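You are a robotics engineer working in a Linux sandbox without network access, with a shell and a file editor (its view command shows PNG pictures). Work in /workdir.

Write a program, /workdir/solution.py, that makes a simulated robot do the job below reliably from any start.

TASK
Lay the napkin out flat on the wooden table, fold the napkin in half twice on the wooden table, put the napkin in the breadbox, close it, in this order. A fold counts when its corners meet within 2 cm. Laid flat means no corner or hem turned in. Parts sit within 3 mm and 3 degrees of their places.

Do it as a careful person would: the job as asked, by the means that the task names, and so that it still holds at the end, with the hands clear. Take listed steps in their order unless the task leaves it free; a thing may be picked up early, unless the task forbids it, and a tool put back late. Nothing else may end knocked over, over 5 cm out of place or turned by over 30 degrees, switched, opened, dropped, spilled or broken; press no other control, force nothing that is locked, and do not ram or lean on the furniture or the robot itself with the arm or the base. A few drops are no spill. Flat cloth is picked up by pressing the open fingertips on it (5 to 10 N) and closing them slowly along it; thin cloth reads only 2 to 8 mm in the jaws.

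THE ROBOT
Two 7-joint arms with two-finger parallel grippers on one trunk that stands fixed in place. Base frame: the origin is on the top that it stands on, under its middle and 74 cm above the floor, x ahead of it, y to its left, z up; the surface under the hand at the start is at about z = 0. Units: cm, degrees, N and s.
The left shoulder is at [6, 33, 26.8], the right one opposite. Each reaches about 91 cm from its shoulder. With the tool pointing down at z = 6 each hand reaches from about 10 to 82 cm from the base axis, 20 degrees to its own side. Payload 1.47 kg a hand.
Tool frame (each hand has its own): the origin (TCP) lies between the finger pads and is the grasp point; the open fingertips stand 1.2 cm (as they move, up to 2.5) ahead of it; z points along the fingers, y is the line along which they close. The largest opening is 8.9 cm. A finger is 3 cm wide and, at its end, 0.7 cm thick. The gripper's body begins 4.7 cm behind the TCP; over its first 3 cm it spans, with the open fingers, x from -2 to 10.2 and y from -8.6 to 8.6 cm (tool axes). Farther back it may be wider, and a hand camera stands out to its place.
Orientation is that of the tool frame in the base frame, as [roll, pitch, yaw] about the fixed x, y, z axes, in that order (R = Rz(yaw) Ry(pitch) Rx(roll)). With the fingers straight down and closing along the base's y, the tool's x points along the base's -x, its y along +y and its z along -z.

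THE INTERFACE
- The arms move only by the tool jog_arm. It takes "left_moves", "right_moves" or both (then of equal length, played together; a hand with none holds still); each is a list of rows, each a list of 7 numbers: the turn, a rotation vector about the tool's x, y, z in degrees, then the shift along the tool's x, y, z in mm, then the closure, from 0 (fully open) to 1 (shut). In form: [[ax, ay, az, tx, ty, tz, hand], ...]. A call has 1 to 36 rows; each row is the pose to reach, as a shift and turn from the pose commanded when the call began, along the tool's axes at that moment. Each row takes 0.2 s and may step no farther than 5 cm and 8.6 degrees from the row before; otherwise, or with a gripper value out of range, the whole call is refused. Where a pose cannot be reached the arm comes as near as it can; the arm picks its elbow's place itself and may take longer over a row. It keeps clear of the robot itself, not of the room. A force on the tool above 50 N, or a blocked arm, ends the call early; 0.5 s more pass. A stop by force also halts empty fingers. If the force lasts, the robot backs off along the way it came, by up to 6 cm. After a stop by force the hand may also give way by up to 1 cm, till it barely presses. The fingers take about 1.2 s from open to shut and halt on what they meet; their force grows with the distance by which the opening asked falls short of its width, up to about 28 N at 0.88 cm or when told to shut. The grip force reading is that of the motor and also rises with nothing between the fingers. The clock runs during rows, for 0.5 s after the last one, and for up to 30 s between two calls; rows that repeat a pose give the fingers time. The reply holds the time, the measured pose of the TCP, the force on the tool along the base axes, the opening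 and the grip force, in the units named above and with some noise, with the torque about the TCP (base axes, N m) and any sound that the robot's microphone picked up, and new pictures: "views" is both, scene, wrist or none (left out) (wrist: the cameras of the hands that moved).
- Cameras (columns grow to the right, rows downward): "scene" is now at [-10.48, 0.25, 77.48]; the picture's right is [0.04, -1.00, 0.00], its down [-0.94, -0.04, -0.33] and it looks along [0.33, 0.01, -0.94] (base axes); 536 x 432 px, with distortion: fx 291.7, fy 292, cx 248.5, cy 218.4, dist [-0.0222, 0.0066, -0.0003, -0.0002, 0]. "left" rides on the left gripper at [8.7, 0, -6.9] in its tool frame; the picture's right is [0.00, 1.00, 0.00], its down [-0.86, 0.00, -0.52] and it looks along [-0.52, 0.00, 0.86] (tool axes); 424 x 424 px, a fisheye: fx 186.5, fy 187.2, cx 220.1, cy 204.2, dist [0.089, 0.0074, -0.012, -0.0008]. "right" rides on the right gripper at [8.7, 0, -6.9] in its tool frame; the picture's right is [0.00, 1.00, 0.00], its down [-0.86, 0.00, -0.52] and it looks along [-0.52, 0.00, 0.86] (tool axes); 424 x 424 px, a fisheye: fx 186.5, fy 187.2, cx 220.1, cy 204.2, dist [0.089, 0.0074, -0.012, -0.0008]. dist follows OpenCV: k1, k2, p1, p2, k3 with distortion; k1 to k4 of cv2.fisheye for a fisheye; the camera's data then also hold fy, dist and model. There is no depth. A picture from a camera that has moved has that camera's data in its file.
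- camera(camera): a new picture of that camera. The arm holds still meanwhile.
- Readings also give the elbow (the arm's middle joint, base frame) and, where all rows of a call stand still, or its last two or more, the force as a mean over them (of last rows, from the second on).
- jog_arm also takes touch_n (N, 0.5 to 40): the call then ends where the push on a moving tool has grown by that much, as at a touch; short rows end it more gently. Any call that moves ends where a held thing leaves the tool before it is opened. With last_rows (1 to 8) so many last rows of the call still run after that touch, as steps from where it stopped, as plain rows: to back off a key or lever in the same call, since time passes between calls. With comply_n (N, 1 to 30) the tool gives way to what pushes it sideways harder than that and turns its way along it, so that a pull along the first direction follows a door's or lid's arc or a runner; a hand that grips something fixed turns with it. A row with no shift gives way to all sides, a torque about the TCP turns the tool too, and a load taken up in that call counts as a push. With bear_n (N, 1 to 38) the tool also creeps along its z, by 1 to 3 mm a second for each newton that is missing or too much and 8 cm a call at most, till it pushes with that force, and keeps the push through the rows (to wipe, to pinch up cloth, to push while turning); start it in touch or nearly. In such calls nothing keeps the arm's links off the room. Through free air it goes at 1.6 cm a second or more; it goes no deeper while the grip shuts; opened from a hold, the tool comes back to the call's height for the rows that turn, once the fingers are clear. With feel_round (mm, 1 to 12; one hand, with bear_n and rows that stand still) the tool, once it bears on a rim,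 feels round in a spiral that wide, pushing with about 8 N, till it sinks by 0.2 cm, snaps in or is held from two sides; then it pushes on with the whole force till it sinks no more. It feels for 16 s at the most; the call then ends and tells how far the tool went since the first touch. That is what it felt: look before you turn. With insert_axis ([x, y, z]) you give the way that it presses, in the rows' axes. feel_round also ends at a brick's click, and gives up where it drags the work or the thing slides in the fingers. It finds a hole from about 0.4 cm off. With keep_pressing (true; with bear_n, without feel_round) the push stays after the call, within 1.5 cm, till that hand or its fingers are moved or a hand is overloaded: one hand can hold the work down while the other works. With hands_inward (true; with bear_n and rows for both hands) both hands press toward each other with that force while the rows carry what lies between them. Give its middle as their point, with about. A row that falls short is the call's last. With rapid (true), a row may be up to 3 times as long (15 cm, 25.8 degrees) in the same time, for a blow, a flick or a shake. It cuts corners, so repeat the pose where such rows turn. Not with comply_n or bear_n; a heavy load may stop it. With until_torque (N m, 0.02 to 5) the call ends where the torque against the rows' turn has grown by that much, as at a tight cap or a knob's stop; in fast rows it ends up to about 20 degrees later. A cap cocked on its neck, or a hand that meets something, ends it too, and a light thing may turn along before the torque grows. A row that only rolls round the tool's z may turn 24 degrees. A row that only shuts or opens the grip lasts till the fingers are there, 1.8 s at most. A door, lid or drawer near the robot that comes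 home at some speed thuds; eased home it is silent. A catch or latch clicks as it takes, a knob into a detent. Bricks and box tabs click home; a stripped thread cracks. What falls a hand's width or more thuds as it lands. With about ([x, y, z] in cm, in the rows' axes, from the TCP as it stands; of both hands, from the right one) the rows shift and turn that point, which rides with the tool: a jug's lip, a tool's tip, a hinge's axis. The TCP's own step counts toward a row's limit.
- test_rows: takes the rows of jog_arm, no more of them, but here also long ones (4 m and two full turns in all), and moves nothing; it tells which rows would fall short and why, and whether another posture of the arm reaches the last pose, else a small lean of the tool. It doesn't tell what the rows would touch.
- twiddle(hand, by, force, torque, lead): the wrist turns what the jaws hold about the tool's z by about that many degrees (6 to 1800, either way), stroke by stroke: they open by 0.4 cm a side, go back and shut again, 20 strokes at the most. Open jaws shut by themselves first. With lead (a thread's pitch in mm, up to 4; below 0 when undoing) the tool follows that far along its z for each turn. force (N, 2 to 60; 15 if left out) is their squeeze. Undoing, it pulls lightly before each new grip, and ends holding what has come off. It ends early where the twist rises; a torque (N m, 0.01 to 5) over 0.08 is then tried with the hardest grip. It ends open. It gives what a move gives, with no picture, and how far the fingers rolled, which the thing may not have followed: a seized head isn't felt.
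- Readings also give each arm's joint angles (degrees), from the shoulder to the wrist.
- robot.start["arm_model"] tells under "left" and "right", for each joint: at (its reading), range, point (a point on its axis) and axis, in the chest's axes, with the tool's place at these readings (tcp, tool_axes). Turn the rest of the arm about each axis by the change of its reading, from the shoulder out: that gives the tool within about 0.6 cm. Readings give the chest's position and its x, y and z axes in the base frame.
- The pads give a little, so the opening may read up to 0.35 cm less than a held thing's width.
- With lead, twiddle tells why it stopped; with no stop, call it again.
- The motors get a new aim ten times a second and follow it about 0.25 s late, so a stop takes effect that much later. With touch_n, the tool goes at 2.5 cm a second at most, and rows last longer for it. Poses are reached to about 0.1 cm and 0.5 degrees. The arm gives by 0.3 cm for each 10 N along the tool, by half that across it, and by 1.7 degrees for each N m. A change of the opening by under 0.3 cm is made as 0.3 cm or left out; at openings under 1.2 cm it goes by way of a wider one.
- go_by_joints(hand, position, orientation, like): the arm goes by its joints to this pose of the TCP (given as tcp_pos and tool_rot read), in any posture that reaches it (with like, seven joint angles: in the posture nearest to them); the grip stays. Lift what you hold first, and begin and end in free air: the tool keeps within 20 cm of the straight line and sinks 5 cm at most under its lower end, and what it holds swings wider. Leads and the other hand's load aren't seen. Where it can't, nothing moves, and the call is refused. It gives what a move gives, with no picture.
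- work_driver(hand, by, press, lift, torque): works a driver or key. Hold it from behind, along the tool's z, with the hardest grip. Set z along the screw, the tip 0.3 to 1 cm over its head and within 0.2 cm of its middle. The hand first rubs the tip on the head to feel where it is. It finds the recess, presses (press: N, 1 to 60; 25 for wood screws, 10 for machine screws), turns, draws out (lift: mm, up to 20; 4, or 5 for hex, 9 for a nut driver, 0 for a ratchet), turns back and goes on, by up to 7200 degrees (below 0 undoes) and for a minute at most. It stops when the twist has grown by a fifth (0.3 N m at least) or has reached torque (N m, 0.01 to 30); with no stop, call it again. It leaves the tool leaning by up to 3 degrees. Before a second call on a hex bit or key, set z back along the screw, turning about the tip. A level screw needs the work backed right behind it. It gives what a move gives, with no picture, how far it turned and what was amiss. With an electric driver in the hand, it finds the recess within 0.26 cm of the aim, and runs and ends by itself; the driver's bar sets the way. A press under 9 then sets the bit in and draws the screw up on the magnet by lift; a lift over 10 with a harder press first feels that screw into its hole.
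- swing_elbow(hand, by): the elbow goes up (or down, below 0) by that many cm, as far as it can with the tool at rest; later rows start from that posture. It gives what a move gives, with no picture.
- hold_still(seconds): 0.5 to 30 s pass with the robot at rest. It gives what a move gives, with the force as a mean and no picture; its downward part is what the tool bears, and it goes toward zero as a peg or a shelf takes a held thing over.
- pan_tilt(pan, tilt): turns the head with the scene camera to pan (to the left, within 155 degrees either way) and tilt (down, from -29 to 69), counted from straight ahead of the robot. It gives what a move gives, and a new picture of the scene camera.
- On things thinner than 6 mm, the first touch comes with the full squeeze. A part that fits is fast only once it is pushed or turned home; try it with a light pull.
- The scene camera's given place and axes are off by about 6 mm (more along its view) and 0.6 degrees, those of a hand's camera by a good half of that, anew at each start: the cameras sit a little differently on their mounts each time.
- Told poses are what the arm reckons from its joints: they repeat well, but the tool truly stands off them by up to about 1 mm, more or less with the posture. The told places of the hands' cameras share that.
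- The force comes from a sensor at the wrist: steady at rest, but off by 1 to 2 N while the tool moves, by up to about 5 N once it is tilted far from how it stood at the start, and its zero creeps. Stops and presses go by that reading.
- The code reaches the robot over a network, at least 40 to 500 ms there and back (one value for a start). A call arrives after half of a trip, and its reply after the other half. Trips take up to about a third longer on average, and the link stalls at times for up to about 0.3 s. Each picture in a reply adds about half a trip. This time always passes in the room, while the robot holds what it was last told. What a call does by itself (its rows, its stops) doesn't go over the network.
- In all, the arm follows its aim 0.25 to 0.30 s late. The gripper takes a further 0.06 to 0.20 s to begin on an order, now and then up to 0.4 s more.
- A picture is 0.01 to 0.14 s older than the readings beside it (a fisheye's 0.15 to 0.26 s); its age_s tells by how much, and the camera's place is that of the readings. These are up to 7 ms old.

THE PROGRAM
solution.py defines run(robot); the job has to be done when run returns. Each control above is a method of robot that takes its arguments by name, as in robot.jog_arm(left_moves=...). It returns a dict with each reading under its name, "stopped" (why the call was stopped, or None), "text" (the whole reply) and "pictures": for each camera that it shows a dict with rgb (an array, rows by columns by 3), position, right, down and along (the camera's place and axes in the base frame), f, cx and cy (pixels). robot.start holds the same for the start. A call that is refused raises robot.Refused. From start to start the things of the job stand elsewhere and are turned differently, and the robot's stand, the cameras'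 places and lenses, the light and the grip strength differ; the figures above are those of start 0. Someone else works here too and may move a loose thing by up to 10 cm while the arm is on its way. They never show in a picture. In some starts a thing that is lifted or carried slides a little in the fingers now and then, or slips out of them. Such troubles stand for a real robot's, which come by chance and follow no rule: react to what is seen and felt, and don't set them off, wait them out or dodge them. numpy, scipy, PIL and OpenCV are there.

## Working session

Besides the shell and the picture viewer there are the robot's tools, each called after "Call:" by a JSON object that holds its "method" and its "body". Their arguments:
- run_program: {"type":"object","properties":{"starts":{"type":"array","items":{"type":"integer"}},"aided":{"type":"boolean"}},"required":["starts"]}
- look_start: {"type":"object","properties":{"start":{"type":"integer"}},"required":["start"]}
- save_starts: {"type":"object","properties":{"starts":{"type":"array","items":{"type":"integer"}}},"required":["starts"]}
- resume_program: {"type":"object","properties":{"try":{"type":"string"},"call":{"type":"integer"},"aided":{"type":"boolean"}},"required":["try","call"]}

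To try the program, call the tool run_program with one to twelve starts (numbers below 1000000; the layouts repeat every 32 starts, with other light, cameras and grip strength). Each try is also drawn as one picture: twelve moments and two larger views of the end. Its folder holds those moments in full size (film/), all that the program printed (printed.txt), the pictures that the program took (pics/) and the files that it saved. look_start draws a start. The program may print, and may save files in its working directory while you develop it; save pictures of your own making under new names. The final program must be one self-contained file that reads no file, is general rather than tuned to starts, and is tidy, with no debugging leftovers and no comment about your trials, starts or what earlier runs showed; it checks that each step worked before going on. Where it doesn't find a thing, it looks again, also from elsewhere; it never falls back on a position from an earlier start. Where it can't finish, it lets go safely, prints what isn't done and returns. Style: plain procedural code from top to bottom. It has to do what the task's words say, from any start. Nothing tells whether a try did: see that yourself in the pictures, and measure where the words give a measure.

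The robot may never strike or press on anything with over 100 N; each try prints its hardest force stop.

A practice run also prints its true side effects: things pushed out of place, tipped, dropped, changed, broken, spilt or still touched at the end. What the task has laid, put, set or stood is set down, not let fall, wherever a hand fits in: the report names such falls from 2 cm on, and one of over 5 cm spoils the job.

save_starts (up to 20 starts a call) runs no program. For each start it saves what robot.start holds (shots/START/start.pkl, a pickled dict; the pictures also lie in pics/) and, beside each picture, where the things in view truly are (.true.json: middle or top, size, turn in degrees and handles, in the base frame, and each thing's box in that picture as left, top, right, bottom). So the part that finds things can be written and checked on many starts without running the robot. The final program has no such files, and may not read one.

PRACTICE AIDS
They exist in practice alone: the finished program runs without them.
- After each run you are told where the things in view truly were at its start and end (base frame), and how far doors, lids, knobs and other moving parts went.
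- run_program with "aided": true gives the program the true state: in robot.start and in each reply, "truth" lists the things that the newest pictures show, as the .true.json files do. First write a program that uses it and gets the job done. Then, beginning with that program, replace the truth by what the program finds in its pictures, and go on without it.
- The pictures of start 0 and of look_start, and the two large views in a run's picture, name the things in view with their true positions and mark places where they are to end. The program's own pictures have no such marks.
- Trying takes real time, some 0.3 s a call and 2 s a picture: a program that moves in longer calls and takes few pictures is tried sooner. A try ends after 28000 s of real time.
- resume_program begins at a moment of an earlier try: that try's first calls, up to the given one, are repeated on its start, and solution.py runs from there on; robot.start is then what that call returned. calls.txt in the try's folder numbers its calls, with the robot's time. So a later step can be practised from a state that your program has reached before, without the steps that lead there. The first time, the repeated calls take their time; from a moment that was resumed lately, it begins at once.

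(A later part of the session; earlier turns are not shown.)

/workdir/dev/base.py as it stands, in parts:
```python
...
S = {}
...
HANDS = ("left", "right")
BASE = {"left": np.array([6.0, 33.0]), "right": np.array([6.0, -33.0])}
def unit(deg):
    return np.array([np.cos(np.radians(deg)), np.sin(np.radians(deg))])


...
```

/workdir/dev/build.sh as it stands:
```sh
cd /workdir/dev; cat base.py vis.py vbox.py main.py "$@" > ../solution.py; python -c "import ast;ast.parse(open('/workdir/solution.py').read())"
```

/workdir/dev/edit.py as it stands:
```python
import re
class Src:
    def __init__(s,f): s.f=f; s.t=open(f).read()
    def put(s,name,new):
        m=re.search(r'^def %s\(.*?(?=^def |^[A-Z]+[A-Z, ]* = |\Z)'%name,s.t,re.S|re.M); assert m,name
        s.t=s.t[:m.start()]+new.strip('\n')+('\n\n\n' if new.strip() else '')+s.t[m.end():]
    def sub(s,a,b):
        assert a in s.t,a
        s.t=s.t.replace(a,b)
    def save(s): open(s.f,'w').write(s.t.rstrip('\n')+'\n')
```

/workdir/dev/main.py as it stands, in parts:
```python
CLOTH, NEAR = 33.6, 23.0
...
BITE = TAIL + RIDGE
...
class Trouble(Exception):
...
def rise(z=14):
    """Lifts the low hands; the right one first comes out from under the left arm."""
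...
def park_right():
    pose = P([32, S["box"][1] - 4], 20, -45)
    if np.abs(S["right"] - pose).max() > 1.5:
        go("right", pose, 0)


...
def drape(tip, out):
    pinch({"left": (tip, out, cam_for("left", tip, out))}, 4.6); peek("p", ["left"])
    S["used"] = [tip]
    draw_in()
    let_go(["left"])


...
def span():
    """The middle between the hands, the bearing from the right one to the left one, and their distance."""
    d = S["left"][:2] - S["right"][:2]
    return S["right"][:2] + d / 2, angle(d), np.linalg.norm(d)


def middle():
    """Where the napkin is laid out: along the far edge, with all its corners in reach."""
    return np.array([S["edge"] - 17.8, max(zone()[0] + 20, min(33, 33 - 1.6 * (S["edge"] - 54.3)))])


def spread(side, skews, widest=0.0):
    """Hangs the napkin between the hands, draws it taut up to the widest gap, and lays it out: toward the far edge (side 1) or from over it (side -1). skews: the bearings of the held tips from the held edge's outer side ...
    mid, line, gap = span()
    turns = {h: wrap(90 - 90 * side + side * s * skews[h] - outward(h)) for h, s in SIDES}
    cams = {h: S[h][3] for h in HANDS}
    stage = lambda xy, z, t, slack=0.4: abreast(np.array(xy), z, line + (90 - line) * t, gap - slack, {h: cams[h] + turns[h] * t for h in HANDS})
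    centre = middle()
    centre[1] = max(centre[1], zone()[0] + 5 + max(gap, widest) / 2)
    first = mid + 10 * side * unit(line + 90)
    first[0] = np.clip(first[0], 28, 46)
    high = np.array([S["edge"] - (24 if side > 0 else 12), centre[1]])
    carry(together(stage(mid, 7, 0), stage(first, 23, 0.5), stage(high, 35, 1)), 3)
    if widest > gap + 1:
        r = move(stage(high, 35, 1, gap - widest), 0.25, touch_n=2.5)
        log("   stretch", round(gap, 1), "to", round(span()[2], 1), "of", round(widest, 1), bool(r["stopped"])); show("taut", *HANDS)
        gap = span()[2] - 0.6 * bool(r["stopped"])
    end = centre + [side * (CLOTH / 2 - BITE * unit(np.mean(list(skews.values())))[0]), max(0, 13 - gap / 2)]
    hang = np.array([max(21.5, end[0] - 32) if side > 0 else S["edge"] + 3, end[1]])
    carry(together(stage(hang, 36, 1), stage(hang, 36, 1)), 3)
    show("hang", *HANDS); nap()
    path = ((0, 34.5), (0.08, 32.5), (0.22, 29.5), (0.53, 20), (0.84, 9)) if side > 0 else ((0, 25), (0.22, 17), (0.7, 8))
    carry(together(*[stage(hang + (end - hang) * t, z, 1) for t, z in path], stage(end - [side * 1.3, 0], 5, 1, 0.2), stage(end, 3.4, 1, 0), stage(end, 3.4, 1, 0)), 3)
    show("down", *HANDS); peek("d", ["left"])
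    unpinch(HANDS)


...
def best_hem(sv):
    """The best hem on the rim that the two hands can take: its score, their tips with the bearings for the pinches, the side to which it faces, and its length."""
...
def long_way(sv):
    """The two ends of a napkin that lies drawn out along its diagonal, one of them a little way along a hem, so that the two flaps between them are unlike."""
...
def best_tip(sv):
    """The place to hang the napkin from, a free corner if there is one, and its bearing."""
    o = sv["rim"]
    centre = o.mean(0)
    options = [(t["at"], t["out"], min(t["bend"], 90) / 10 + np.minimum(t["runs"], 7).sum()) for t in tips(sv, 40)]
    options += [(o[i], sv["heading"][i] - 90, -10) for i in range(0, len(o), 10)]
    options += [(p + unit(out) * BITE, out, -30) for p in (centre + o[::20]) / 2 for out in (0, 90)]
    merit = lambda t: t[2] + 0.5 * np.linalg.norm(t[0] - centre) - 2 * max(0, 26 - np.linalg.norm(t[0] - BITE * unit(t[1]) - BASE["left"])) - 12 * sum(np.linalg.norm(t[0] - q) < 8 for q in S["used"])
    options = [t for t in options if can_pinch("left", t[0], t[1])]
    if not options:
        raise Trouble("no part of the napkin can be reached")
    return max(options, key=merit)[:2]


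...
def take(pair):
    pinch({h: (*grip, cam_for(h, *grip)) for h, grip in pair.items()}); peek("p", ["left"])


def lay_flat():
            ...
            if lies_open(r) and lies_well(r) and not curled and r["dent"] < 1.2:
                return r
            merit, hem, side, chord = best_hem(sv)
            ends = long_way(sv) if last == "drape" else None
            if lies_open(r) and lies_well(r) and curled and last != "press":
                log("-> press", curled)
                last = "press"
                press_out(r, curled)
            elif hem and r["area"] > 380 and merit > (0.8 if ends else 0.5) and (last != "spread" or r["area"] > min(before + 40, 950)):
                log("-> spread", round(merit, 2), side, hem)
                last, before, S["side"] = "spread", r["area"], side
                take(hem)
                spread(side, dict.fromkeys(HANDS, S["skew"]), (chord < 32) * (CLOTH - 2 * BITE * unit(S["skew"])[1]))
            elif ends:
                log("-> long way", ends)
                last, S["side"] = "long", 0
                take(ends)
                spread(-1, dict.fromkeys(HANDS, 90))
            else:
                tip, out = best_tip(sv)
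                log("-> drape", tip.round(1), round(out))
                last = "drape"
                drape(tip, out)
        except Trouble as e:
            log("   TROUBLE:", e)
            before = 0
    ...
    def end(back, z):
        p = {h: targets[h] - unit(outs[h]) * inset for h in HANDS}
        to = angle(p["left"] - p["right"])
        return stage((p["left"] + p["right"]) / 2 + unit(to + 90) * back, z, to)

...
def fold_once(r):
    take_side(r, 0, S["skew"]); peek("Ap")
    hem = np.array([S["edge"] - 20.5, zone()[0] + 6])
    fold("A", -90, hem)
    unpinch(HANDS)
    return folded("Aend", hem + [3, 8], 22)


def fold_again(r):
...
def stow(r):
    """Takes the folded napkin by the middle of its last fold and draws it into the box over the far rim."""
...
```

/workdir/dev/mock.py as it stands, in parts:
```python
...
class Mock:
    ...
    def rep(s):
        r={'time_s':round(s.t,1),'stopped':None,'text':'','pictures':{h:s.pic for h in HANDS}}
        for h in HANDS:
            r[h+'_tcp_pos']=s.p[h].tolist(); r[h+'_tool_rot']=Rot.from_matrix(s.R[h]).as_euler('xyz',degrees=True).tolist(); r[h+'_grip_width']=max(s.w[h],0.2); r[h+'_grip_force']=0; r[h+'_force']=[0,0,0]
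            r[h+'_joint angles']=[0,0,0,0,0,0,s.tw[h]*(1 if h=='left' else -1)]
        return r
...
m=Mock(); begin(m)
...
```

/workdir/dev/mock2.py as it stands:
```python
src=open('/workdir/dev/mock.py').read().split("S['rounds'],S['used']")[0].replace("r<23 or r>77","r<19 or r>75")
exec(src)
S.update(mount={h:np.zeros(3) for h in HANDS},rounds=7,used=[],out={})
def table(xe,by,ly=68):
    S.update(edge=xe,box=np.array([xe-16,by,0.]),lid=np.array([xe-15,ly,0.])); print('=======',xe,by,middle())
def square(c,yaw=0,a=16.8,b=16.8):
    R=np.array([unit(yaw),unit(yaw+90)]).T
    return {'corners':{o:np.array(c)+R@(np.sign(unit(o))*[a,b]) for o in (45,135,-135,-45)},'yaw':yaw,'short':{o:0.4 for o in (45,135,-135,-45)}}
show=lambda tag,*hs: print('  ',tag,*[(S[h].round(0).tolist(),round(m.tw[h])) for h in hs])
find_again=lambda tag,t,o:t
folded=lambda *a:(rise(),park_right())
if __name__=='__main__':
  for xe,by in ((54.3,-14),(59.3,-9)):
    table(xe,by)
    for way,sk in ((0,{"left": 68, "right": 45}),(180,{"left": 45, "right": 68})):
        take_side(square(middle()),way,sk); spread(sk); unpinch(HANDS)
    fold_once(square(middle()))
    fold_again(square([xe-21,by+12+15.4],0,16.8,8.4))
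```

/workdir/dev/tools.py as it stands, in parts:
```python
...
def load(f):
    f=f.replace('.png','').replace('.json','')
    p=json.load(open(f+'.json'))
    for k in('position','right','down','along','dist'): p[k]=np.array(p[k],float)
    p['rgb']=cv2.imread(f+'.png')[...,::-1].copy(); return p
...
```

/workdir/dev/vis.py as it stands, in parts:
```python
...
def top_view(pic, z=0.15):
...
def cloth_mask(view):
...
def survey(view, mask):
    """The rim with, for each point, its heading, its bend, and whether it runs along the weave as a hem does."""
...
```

View /tmp/p.png

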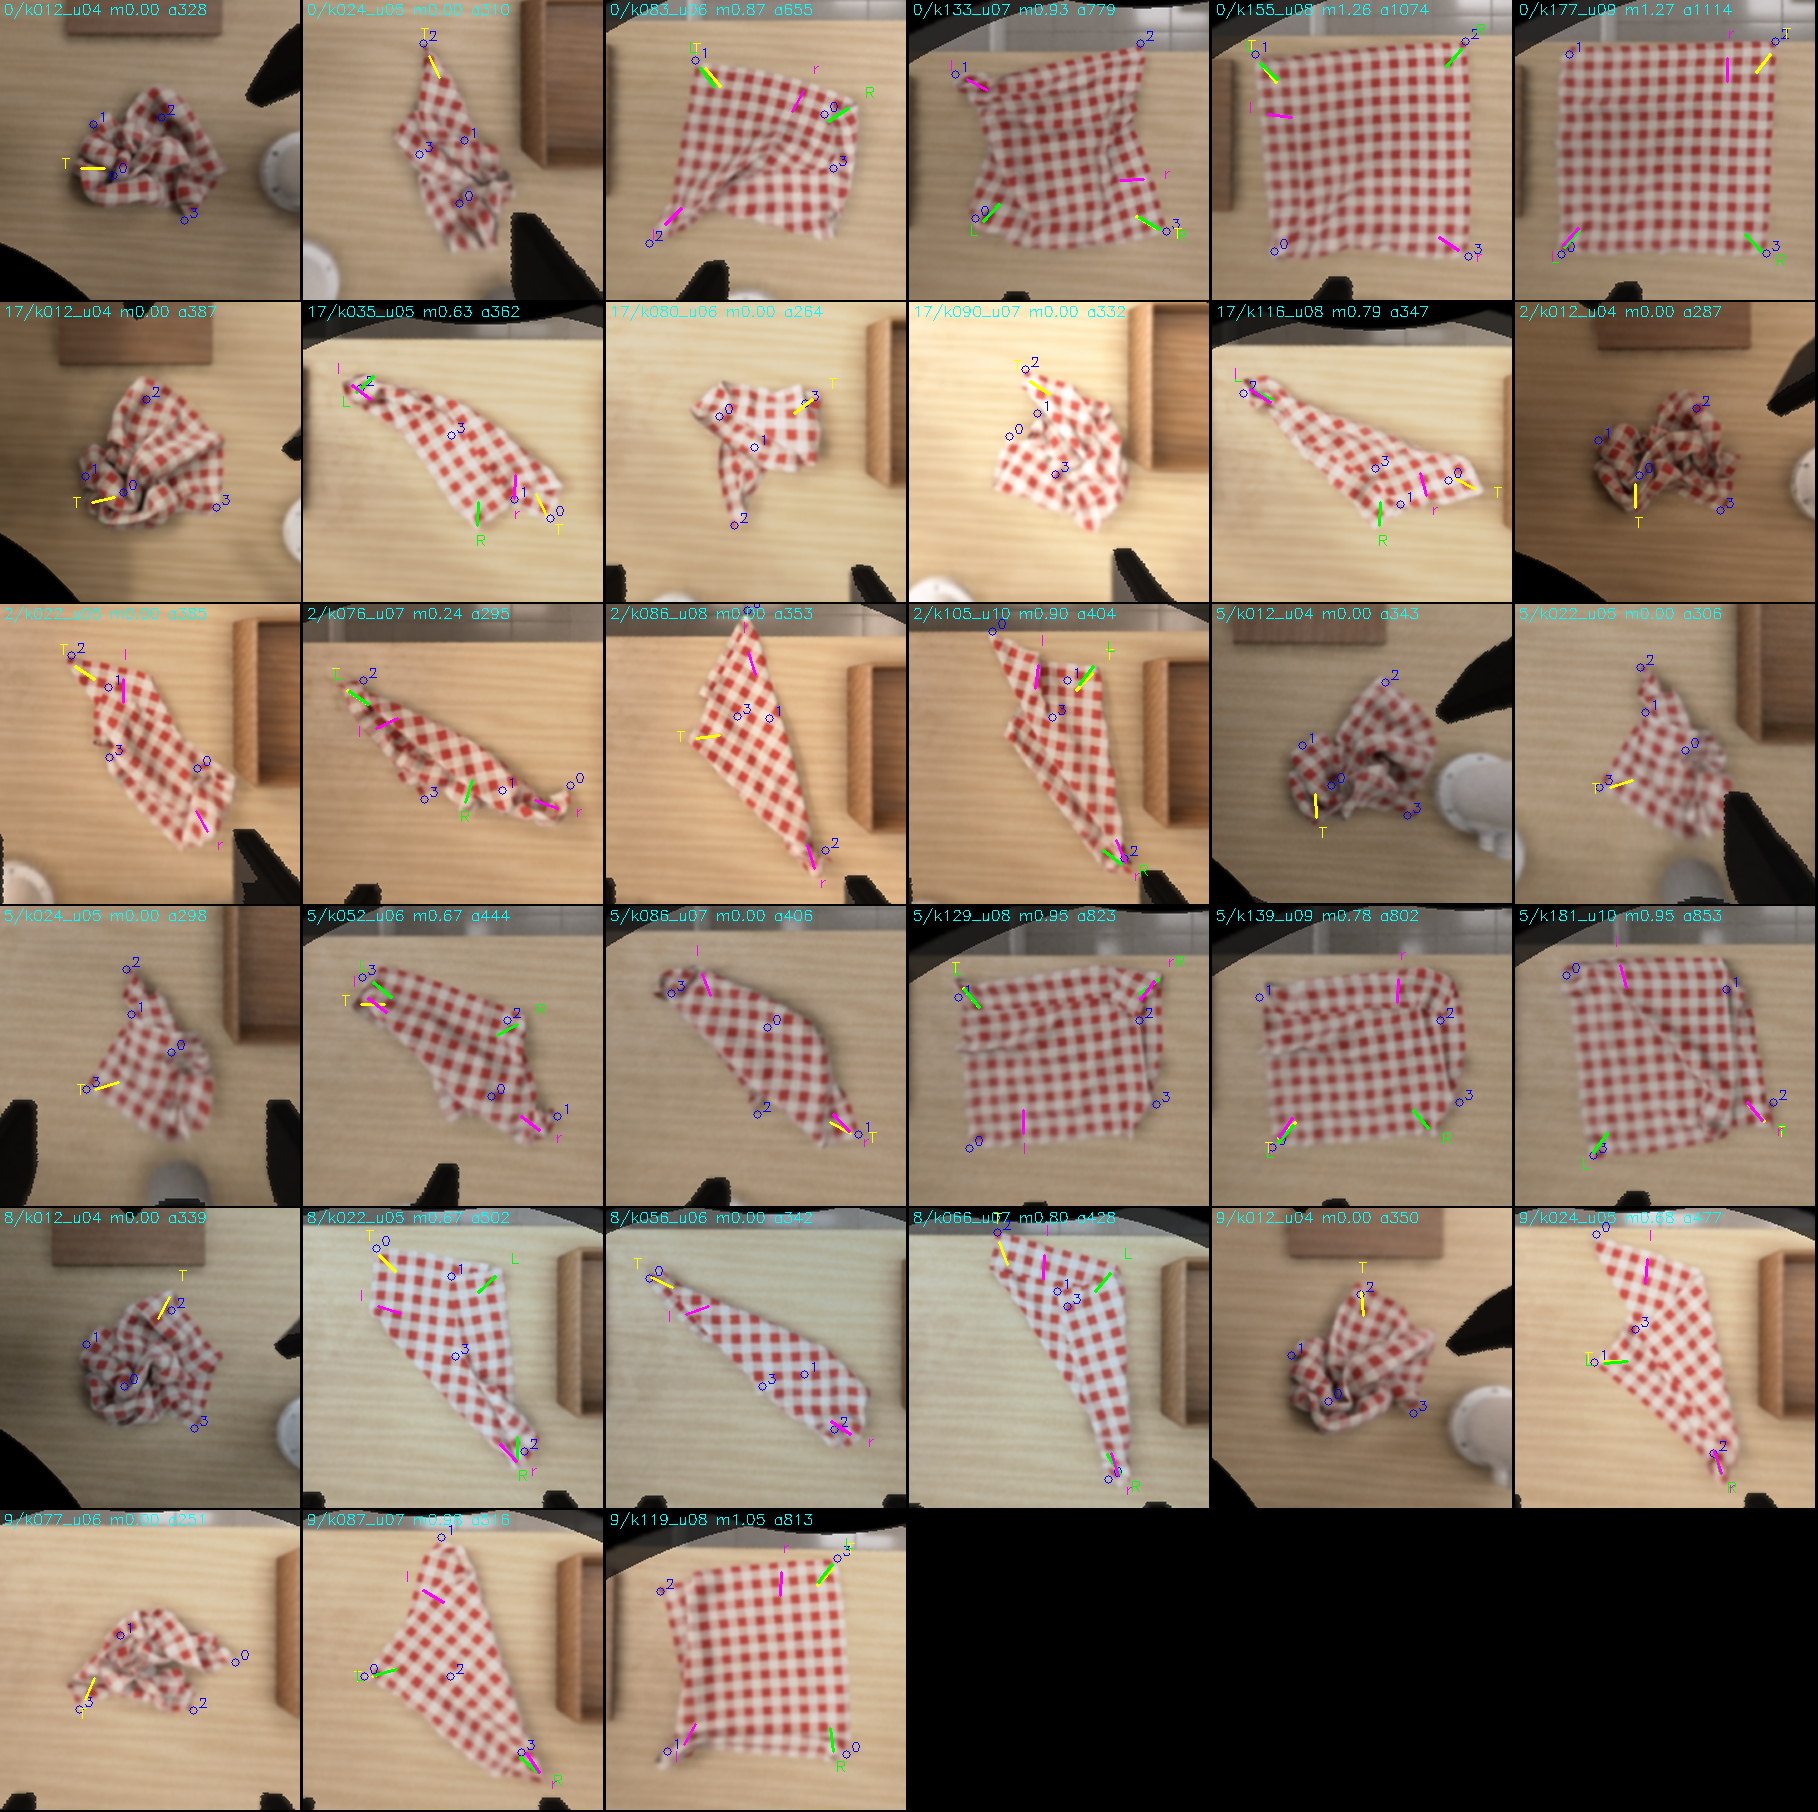

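```bash
cd /workdir/dev && python - <<'E'
from edit import Src
s=Src('main.py')
s.sub('''merit = lambda t: t[2] + 0.5 * np.linalg.norm(t[0] - centre) - 2 * max(0, 26 - np.linalg.norm(t[0] - BITE * unit(t[1]) - BASE["left"]))''','''merit = lambda t: t[2] + 0.5 * np.linalg.norm(t[0] - centre) + (1.5 if centre[0] < 24 else 0) * (t[0][0] - centre[0]) - 2 * max(0, 22 - np.linalg.norm(t[0] - BITE * unit(t[1]) - BASE["left"]))''')
s.sub('merit > (0.8 if ends else 0.5)','merit > (0.62 if ends else 0.5)')
s.sub('r["area"] > 380','r["area"] > 340 and (last or r["area"] > 450)')
s.save()
t=open('mock.py').read().replace("r[h+'_force']=[0,0,0]","r[h+'_force']=[0,0,0]; r[h+'_moment']=[0,0,0]")
open('mock.py','w').write(t)
E
sh build.sh; cat > mock3.py <<'E'
exec(open('/workdir/dev/mock2.py').read().split("if __name__")[0])
log=lambda *a: None if 'press' in a[0] or 'hem?' in a[0] else print(*a)
S.update(skew=62,mode2=0)
L=lambda f: pickle.load(open(sorted(glob.glob('/workdir/runs/'+f))[0],'rb'))
def load_sv(f):
    d=L(f); b=d['truth']['breadbox']['centre']; table(b[0]+16,b[1]); m.pic=d['pic']; v=top_view(d['pic'],0.4); return survey(v,cloth_mask(v))
for s in (0,9):
    sv=load_sv(f'034_start{s}/k*_u04.pkl'); t=best_tip(sv); print(t); drape(*t); show('end','left')
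for f in ('034_start8/k022*','034_start2/k022*','034_start9/k024*'):
    sv=load_sv(f); rise(); park_right(); take(long_way(sv)); spread(-1,dict.fromkeys(HANDS,90)); print('t',m.t)
for f in ('034_start8/k022*','034_start9/k024*','034_start9/k119*','034_start0/k133*','034_start0/k155*'):
    sv=load_sv(f); rise(); park_right(); merit,hem,side,chord=best_hem(sv); print(hem,side); take(hem); spread(side, dict.fromkeys(HANDS, S["skew"]),(chord < 32) * (CLOTH - 2 * BITE * unit(S["skew"])[1])); print('t',m.t)
for xe,by in ((54.3,-14),(59.3,-9),(59.3,-19)):
    table(xe,by); rise(); park_right()
    fold_once(square(middle())); fold_again(square([xe-21,by+12+14.4],0,16.8,8.4)); stow(square([xe-14,by+12+16],0,8.4,8.4))
E
python mock3.py 2>&1 | uniq | cut -c1-170; cd /workdir;  python dev/pol.py /tmp/p.png 6 $(ls runs/034_start*/k*_u04.pkl) $(ls runs/014_start*/k*_u14.pkl)
```

```text
======= 54.3 -14.0 [36.5 33. ]
(array([19.93333333, 56.6       ]), 12.275558046832007)
   pinch ([14.0, 55.0, 3.0, -78.0, 0.0, 0.0], -147)
   end ([17.0, 4.0, 4.0, -40.0, -0.0, -0.0], 29)
======= 59.3 -19.0 [41.5 25. ]
(array([28.4      , 53.3972687]), 6.827474766837498)
   pinch ([23.0, 53.0, 3.0, -83.0, -0.0, -0.0], -133)
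   end ([22.0, -2.0, 4.0, -40.0, -0.0, 0.0], 25)
======= 59.3 -9.0 [41.5 25. ]
   pinch ([25.0, 12.0, 3.0, -47.0, 0.0, 0.0], -114) ([46.0, 29.0, 3.0, -18.0, 0.0, -0.0], -12)
   hang ([62.0, 38.0, 36.0, 0.0, -0.0, 0.0], -5) ([62.0, 12.0, 36.0, -0.0, -21.0, -17.0], -42)
   down ([25.0, 38.0, 3.0, -0.0, 8.0, 2.0], -16) ([25.0, 12.0, 3.0, -0.0, -0.0, -0.0], -67)
   unpinched ([25.0, 41.0, 3.0, -0.0, 8.0, 2.0], -22) ([25.0, 9.0, 3.0, -0.0, -0.0, -0.0], -66)
t 80.5
======= 54.3 -14.0 [36.5 33. ]
   pinch ([20.0, 4.0, 3.0, -63.0, 0.0, 0.0], -132) ([37.0, 16.0, 3.0, -91.0, 0.0, 0.0], -62)
  !!radius right 75.4 [54.8 24.5 35.8]
  !!radius right 77.4 [57.3 24.9 36. ]
   hang ([57.0, 46.0, 36.0, 0.0, 0.0, 0.0], -14) ([57.0, 25.0, 36.0, -0.0, -26.0, -29.0], -55)
  !!radius left 18.9 [19.7 46.   3.4]
  !!radius right 77.4 [57.3 24.9 33.3]
  !!radius right 77.4 [57.3 24.9 30.5]
  !!radius right 77.4 [57.3 24.9 27.8]
  !!radius right 77.4 [57.3 24.9 25. ]
  !!radius right 76.0 [55.2 24.9 23. ]
   down ([20.0, 46.0, 3.0, 0.0, 7.0, 7.0], -44) ([20.0, 25.0, 3.0, 0.0, -0.0, -0.0], -77)
  !!radius left 18.9 [19.7 46.   3.4]
   unpinched ([20.0, 48.0, 3.0, 0.0, 7.0, 7.0], -49) ([20.0, 22.0, 3.0, 0.0, -0.0, -0.0], -76)
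t 113.2
======= 59.3 -19.0 [41.5 25. ]
   pinch ([24.0, 0.0, 3.0, -72.0, -0.0, -0.0], -133) ([51.0, 11.0, 3.0, -94.0, 0.0, 0.0], -69)
   hang ([62.0, 40.0, 36.0, 0.0, -0.0, -0.0], -7) ([62.0, 10.0, 36.0, -0.0, -20.0, -15.0], -40)
   down ([25.0, 40.0, 3.0, 0.0, 7.0, 3.0], -20) ([25.0, 10.0, 3.0, 0.0, -0.0, -0.0], -67)
   unpinched ([25.0, 42.0, 3.0, 0.0, 7.0, 3.0], -26) ([25.0, 8.0, 3.0, 0.0, -0.0, -0.0], -65)
t 147.3
======= 59.3 -9.0 [41.5 25. ]
{'right': (array([21.29999486,  9.76675339]), 179.66475177715742), 'left': (array([52.68992165, 12.38471301]), -47.204114502132555)} 1
   pinch ([26.0, 10.0, 3.0, 90.0, -0.0, -0.0], 25) ([49.0, 16.0, 3.0, -137.0, 0.0, 0.0], -116)
  !!radius left 18.6 [24.  37.8 36. ]
   hang ([24.0, 38.0, 36.0, -28.0, 15.0, 4.0], -44) ([24.0, 14.0, 36.0, 208.0, -0.0, -0.0], 139)
  !!radius left 18.6 [24.  37.8 34.5]
   down ([56.0, 38.0, 3.0, -28.0, 0.0, 0.0], -34) ([56.0, 14.0, 3.0, 208.0, -0.0, -0.0], 165)
  !!twist right 165 [56.1 13.5  3.4]
  !!twist right 165 [56.3 13.2  3.4]
  !!twist right 166 [56.4 13.   3.4]
  !!twist right 166 [56.5 12.7  3.4]
  !!twist right 166 [56.7 12.5  3.4]
  !!twist right 166 [56.8 12.2  3.4]
  !!twist right 167 [56.9 12.   3.4]
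  !!twist right 167 [57.1 11.7  3.4]
   unpinched ([57.0, 40.0, 3.0, -28.0, 0.0, 0.0], -36) ([57.0, 12.0, 3.0, 208.0, -0.0, -0.0], 167)
  !!twist right 167 [57.1 11.7  5.7]
  !!twist right 167 [57.1 11.7  7.9]
  !!twist right 167 [57.1 11.7 10.2]
  !!twist right 167 [57.1 11.7 12.4]
t 181.4
======= 59.3 -19.0 [41.5 25. ]
{'right': (array([19.4882484 , -1.18491825]), -163.91009584780156), 'left': (array([38.06581933, 19.0398519 ]), 78.69959224773433)} -1
   pinch ([24.0, 0.0, 3.0, -74.0, 0.0, 0.0], -135) ([37.0, 14.0, 3.0, -11.0, -0.0, -0.0], 20)
   stretch 19.4 to 24.9 of 24.9 False
   taut ([47.0, 37.0, 35.0, 28.0, -0.0, -0.0], 22) ([47.0, 13.0, 35.0, -28.0, -3.0, -4.0], -76)
   hang ([62.0, 38.0, 36.0, 28.0, -0.0, -0.0], 23) ([62.0, 13.0, 36.0, -28.0, -22.0, -18.0], -70)
   down ([27.0, 38.0, 3.0, 28.0, 3.0, 1.0], 15) ([27.0, 13.0, 3.0, -28.0, -0.0, -0.0], -93)
   unpinched ([26.0, 40.0, 3.0, 28.0, 3.0, 1.0], 9) ([26.0, 11.0, 3.0, -28.0, -0.0, -0.0], -94)
t 217.59999999999997
======= 59.3 -19.0 [41.5 25. ]
{'right': (array([26.43373254, 12.42845382]), -173.06104227263393), 'left': (array([58.57739869, 11.92514602]), -20.729025326054312)} 1
   pinch ([31.0, 13.0, 3.0, -83.0, -0.0, -0.0], -144) ([54.0, 14.0, 3.0, -111.0, 0.0, 0.0], -89)
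   stretch 23.1 to 24.9 of 24.9 False
   taut ([35.0, 37.0, 35.0, -28.0, 0.0, 0.0], -37) ([35.0, 13.0, 35.0, 28.0, -0.0, -0.0], -29)
  !!radius left 18.6 [24.  37.8 36. ]
   hang ([24.0, 38.0, 36.0, -28.0, 15.0, 4.0], -44) ([24.0, 13.0, 36.0, 28.0, -0.0, -0.0], -41)
  !!radius left 18.6 [24.  37.8 34.5]
   down ([56.0, 38.0, 3.0, -28.0, 0.0, 0.0], -34) ([56.0, 13.0, 3.0, 28.0, -0.0, -0.0], -15)
   unpinched ([57.0, 40.0, 3.0, -28.0, 0.0, 0.0], -36) ([57.0, 11.0, 3.0, 28.0, -0.0, -0.0], -13)
t 252.5999999999999
======= 54.3 -14.0 [36.5 33. ]
{'right': (array([25.92130876, 14.61299476]), 254.7577731486515), 'left': (array([27.04556273, 44.62137248]), 136.06885853541692)} -1
   pinch ([27.0, 19.0, 3.0, -15.0, 0.0, 0.0], -83) ([30.0, 41.0, 3.0, 46.0, 0.0, 0.0], 27)
   stretch 22.4 to 24.9 of 24.9 False
   taut ([42.0, 45.0, 35.0, 28.0, 0.0, 0.0], 9) ([42.0, 21.0, 35.0, -28.0, -6.0, -9.0], -84)
   hang ([57.0, 46.0, 36.0, 28.0, 0.0, 0.0], 14) ([57.0, 21.0, 36.0, -28.0, -23.0, -24.0], -77)
   down ([22.0, 46.0, 3.0, 28.0, 4.0, 4.0], -11) ([22.0, 21.0, 3.0, -28.0, -0.0, -0.0], -102)
   unpinched ([21.0, 48.0, 3.0, 28.0, 4.0, 4.0], -17) ([21.0, 19.0, 3.0, -28.0, -0.0, -0.0], -102)
t 285.9999999999998
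======= 54.3 -14.0 [36.5 33. ]
{'right': (array([53.71908628, 17.91603235]), 300.0063884282505), 'left': (array([51.28697196, 51.79023275]), 64.35639290874744)} 1
   pinch ([51.0, 22.0, 3.0, 30.0, -6.0, -3.0], -20) ([49.0, 48.0, 3.0, -26.0, -0.0, -0.0], -44)
   hang ([21.0, 46.0, 36.0, -28.0, -0.0, -0.0], -68) ([21.0, 21.0, 36.0, 28.0, -0.0, -0.0], -46)
   down ([51.0, 46.0, 3.0, -28.0, -0.0, -0.0], -44) ([51.0, 20.0, 3.0, 28.0, -2.0, -2.0], -22)
   unpinched ([52.0, 48.0, 3.0, -28.0, -0.0, -0.0], -46) ([52.0, 18.0, 3.0, 28.0, -2.0, -2.0], -20)
t 316.8999999999997
======= 54.3 -14 [36.5 33. ]
   pinch ([51.0, 46.0, 3.0, -28.0, -0.0, -0.0], -44) ([51.0, 20.0, 3.0, 28.0, -2.0, -1.0], -22)
   hang ([46.0, -0.0, 36.0, -118.0, -0.0, -0.0], -79) ([21.0, -0.0, 36.0, -62.0, -0.0, -0.0], -127)
   back ([46.0, 26.0, 15.0, -118.0, -0.0, -0.0], -107) ([21.0, 26.0, 15.0, -62.0, -0.0, -0.0], -137)
   down ([46.0, 6.0, 4.0, -118.0, -0.0, -0.0], -84) ([21.0, 6.0, 4.0, -62.0, -0.0, -0.0], -131)
   unpinched ([48.0, 5.0, 4.0, -118.0, -0.0, -0.0], -85) ([19.0, 5.0, 4.0, -62.0, -0.0, -0.0], -133)
   pinch ([47.0, 19.0, 3.0, 100.0, 2.0, 8.0], 119) ([47.0, 6.0, 3.0, -100.0, 3.0, -1.0], -143)
   hang ([53.0, 21.0, 36.0, 100.0, -2.0, 9.0], 115) ([53.0, 7.0, 36.0, -100.0, -5.0, -5.0], -141)
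   back ([27.0, 21.0, 14.0, 100.0, -2.0, 9.0], 130) ([27.0, 7.0, 14.0, -100.0, -0.0, -0.0], -162)
   down ([47.0, 21.0, 4.0, 100.0, -2.0, 9.0], 117) ([47.0, 7.0, 4.0, -100.0, -0.0, -0.0], -144)
   pinch ([35.0, 14.0, 3.0, -90.0, -5.0, -0.0], -148)
   down ([32.0, -14.0, 4.0, -90.0, -0.0, -0.0], -126)
   rect {45: [51.4, 50.9], 135: [20.2, 48.9], -135: [19.8, 17.6], -45: [53.4, 17.6]} yaw 0 sides [31.3 31.3 33.6 33.3] short [0.1 0.6 0.6 0.5] area 1035 dent 1.6
======= 59.3 -9 [41.5 25. ]
   pinch ([56.0, 38.0, 3.0, -28.0, -0.0, 0.0], -33) ([56.0, 12.0, 3.0, 28.0, -0.0, 0.0], -14)
   hang ([51.0, 5.0, 36.0, -118.0, -0.0, 0.0], -86) ([26.0, 5.0, 36.0, -62.0, -0.0, -0.0], -124)
   back ([51.0, 31.0, 15.0, -118.0, 0.0, -0.0], -115) ([26.0, 30.0, 15.0, -62.0, -0.0, -4.0], -134)
   down ([51.0, 11.0, 4.0, -118.0, 0.0, -0.0], -92) ([26.0, 11.0, 4.0, -62.0, 0.0, -0.0], -127)
   unpinched ([53.0, 10.0, 4.0, -118.0, 0.0, -0.0], -92) ([24.0, 10.0, 4.0, -62.0, 0.0, -0.0], -129)
   pinch ([52.0, 24.0, 3.0, 100.0, 2.0, 8.0], 111) ([52.0, 11.0, 3.0, -100.0, 3.0, -1.0], -143)
   hang ([58.0, 26.0, 36.0, 100.0, -2.0, 9.0], 108) ([58.0, 12.0, 36.0, -100.0, -16.0, -14.0], -139)
   back ([32.0, 26.0, 14.0, 100.0, -2.0, 9.0], 116) ([32.0, 12.0, 14.0, -100.0, -0.0, -0.0], -160)
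   down ([52.0, 26.0, 4.0, 100.0, -2.0, 9.0], 109) ([52.0, 12.0, 4.0, -100.0, -0.0, -0.0], -144)
   pinch ([40.0, 19.0, 3.0, -90.0, -5.0, 0.0], -146)
   down ([37.0, -9.0, 4.0, -90.0, -0.0, 0.0], -127)
   rect {45: [51.4, 50.9], 135: [20.2, 48.9], -135: [19.8, 17.6], -45: [53.4, 17.6]} yaw 0 sides [31.3 31.3 33.6 33.3] short [0.1 0.6 0.6 0.5] area 1035 dent 1.6
======= 59.3 -19 [41.5 25. ]
   pinch ([56.0, 38.0, 3.0, -28.0, -0.0, 0.0], -33) ([56.0, 12.0, 3.0, 28.0, 0.0, 0.0], -14)
   hang ([51.0, -5.0, 36.0, -118.0, -2.0, 1.0], -78) ([26.0, -5.0, 36.0, -62.0, 0.0, 0.0], -116)
   back ([51.0, 20.0, 14.0, -118.0, -0.0, 0.0], -103) ([26.0, 20.0, 14.0, -62.0, 0.0, 0.0], -131)
   down ([51.0, 1.0, 4.0, -118.0, -0.0, 0.0], -83) ([26.0, 1.0, 4.0, -62.0, 0.0, 0.0], -121)
   unpinched ([53.0, 0.0, 4.0, -118.0, -0.0, 0.0], -83) ([24.0, 0.0, 4.0, -62.0, 0.0, 0.0], -123)
   pinch ([52.0, 14.0, 3.0, 100.0, 2.0, 8.0], 122) ([52.0, 1.0, 3.0, -100.0, 3.0, -1.0], -136)
   hang ([58.0, 16.0, 36.0, 100.0, -2.0, 9.0], 119) ([58.0, 2.0, 36.0, -100.0, -7.0, -5.0], -134)
   back ([32.0, 16.0, 14.0, 100.0, -2.0, 9.0], 133) ([32.0, 2.0, 14.0, -100.0, -0.0, -0.0], -153)
   down ([52.0, 16.0, 4.0, 100.0, -2.0, 9.0], 121) ([52.0, 2.0, 4.0, -100.0, -0.0, -0.0], -137)
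   pinch ([40.0, 9.0, 3.0, -90.0, -5.0, 0.0], -141)
   down ([37.0, -19.0, 4.0, -90.0, -0.0, 0.0], -114)
   rect {45: [51.4, 50.9], 135: [20.2, 48.9], -135: [19.8, 17.6], -45: [53.4, 17.6]} yaw 0 sides [31.3 31.3 33.6 33.3] short [0.1 0.6 0.6 0.5] area 1035 dent 1.6Traceback (most recent call last):
  File "/workdir/dev/pol.py", line 8, in <module>
    d=pickle.load(open(f,'rb')); S.update(d['S']); S['lid']=np.array([40,70,0.])
                                          ~^^^^^
KeyError: 'S'
```

View /tmp/p.png

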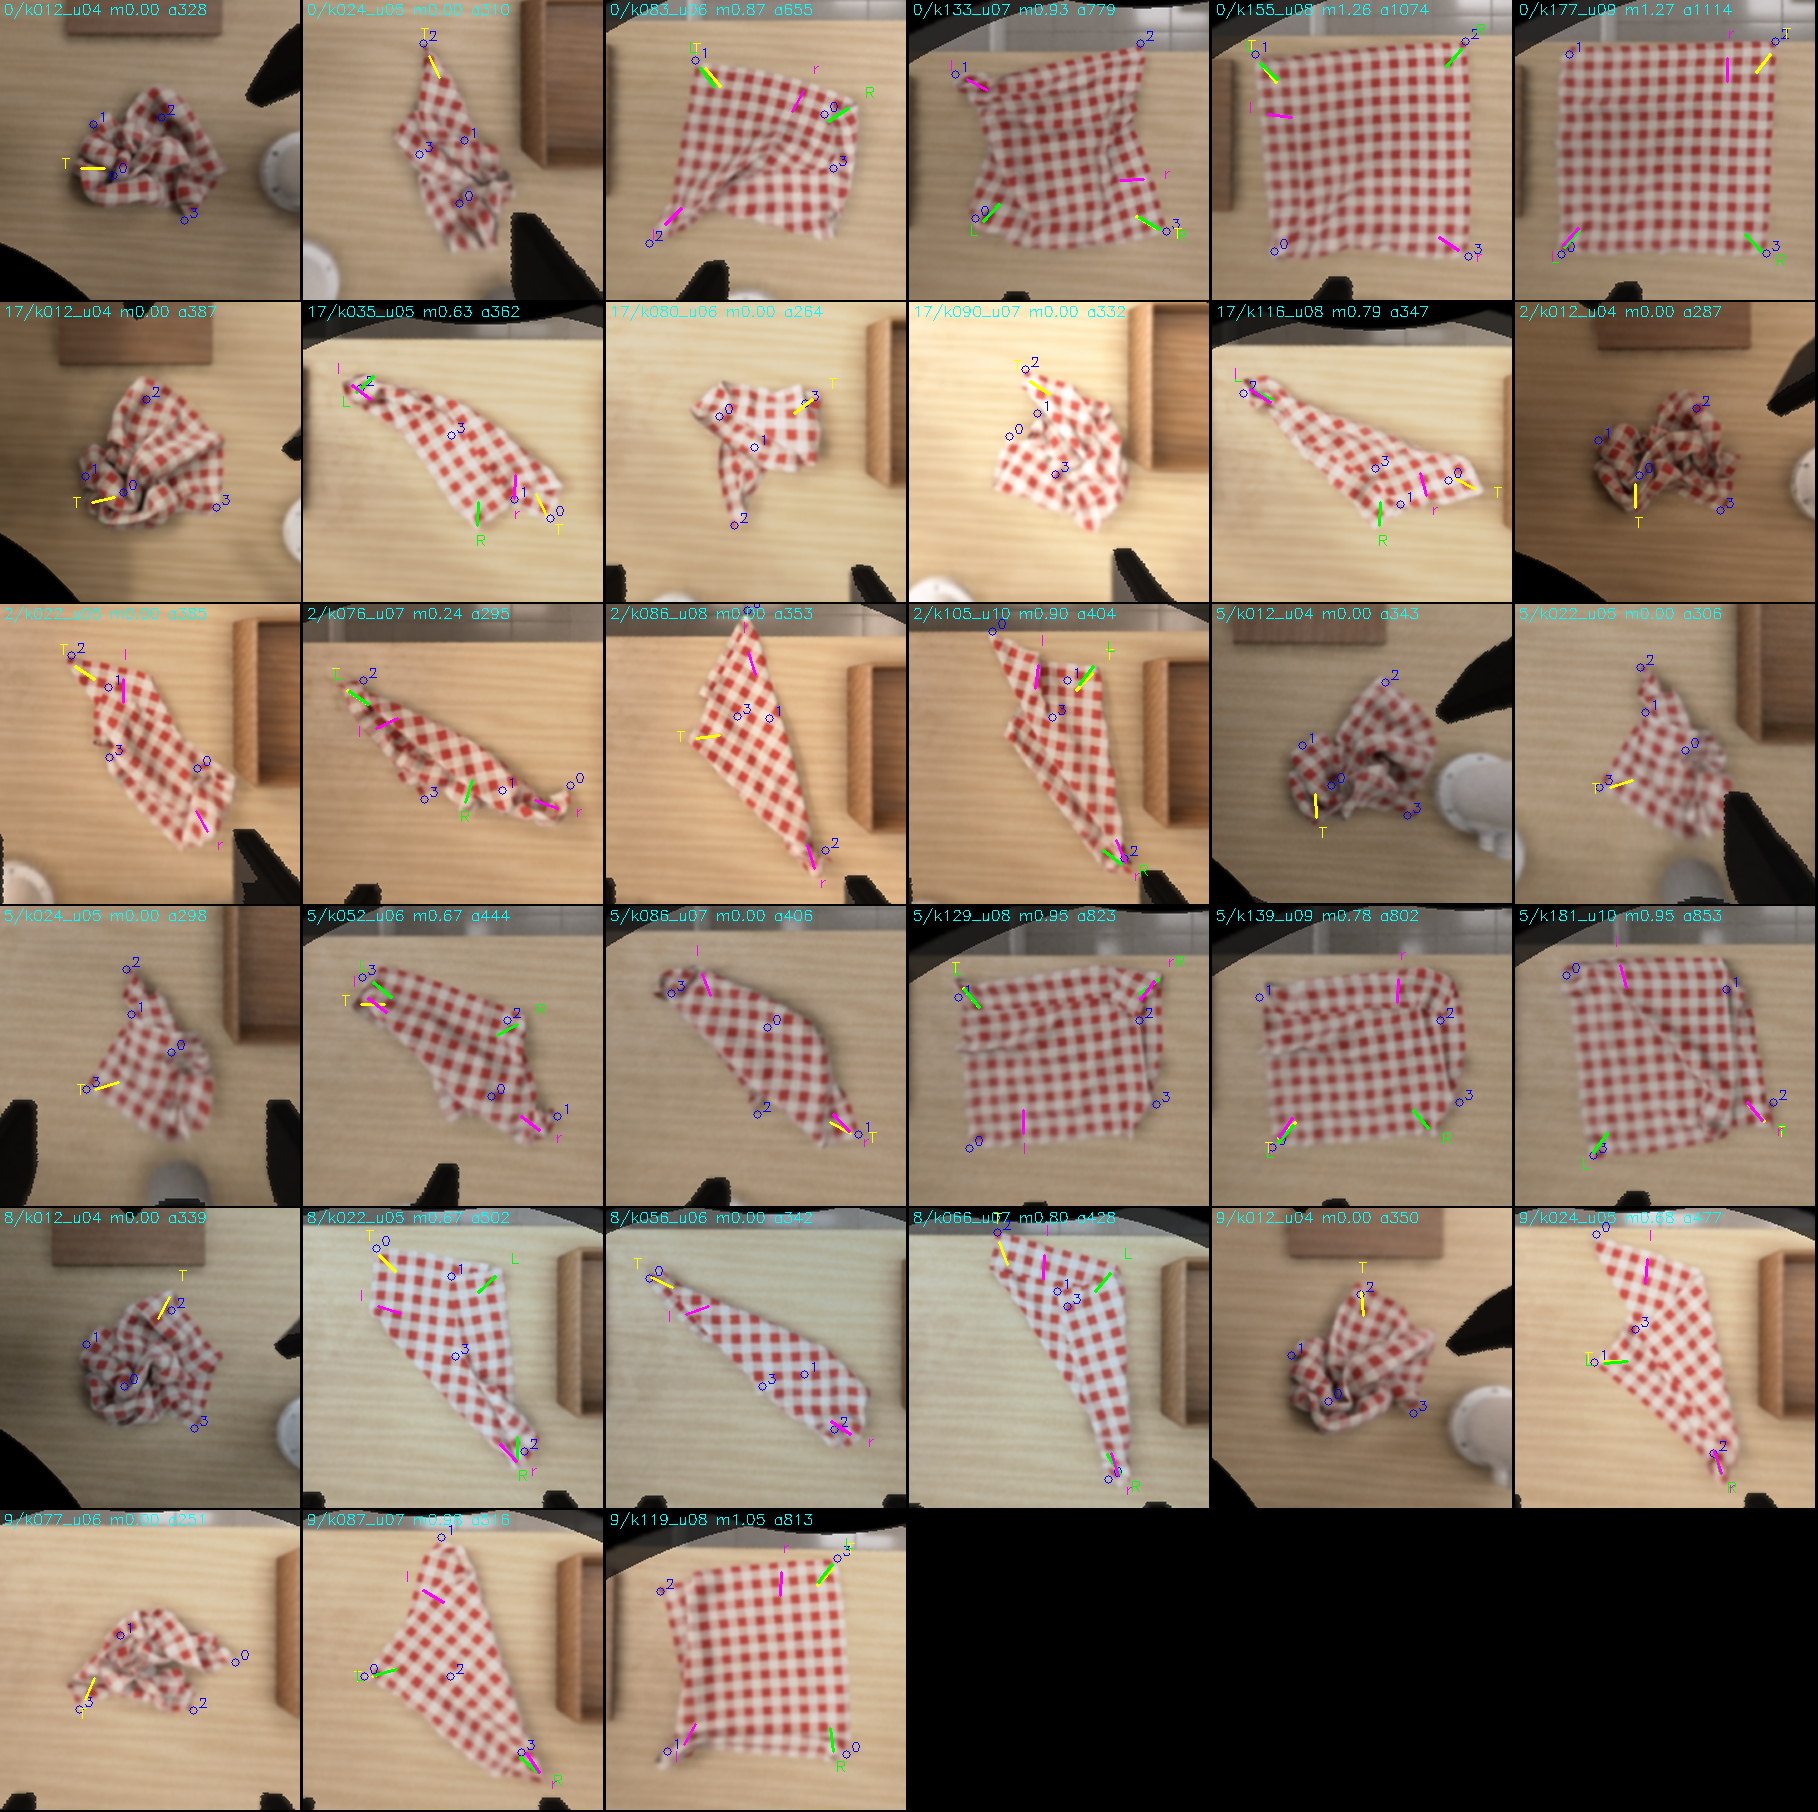

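```bash
cd /workdir/dev && python - <<'E'
from edit import Src
s=Src('main.py')
s.sub('''    hang = np.array([max(21.5,''','''    end[0] = max(end[0], 22)
    hang = np.array([max(21.5,''')
s.sub('spread(-1, dict.fromkeys(HANDS, 90))','spread(-1, dict.fromkeys(HANDS, 90), min(span()[2] + 5, 38))')
s.save()
E
sh build.sh
```

```text
(no output)
```

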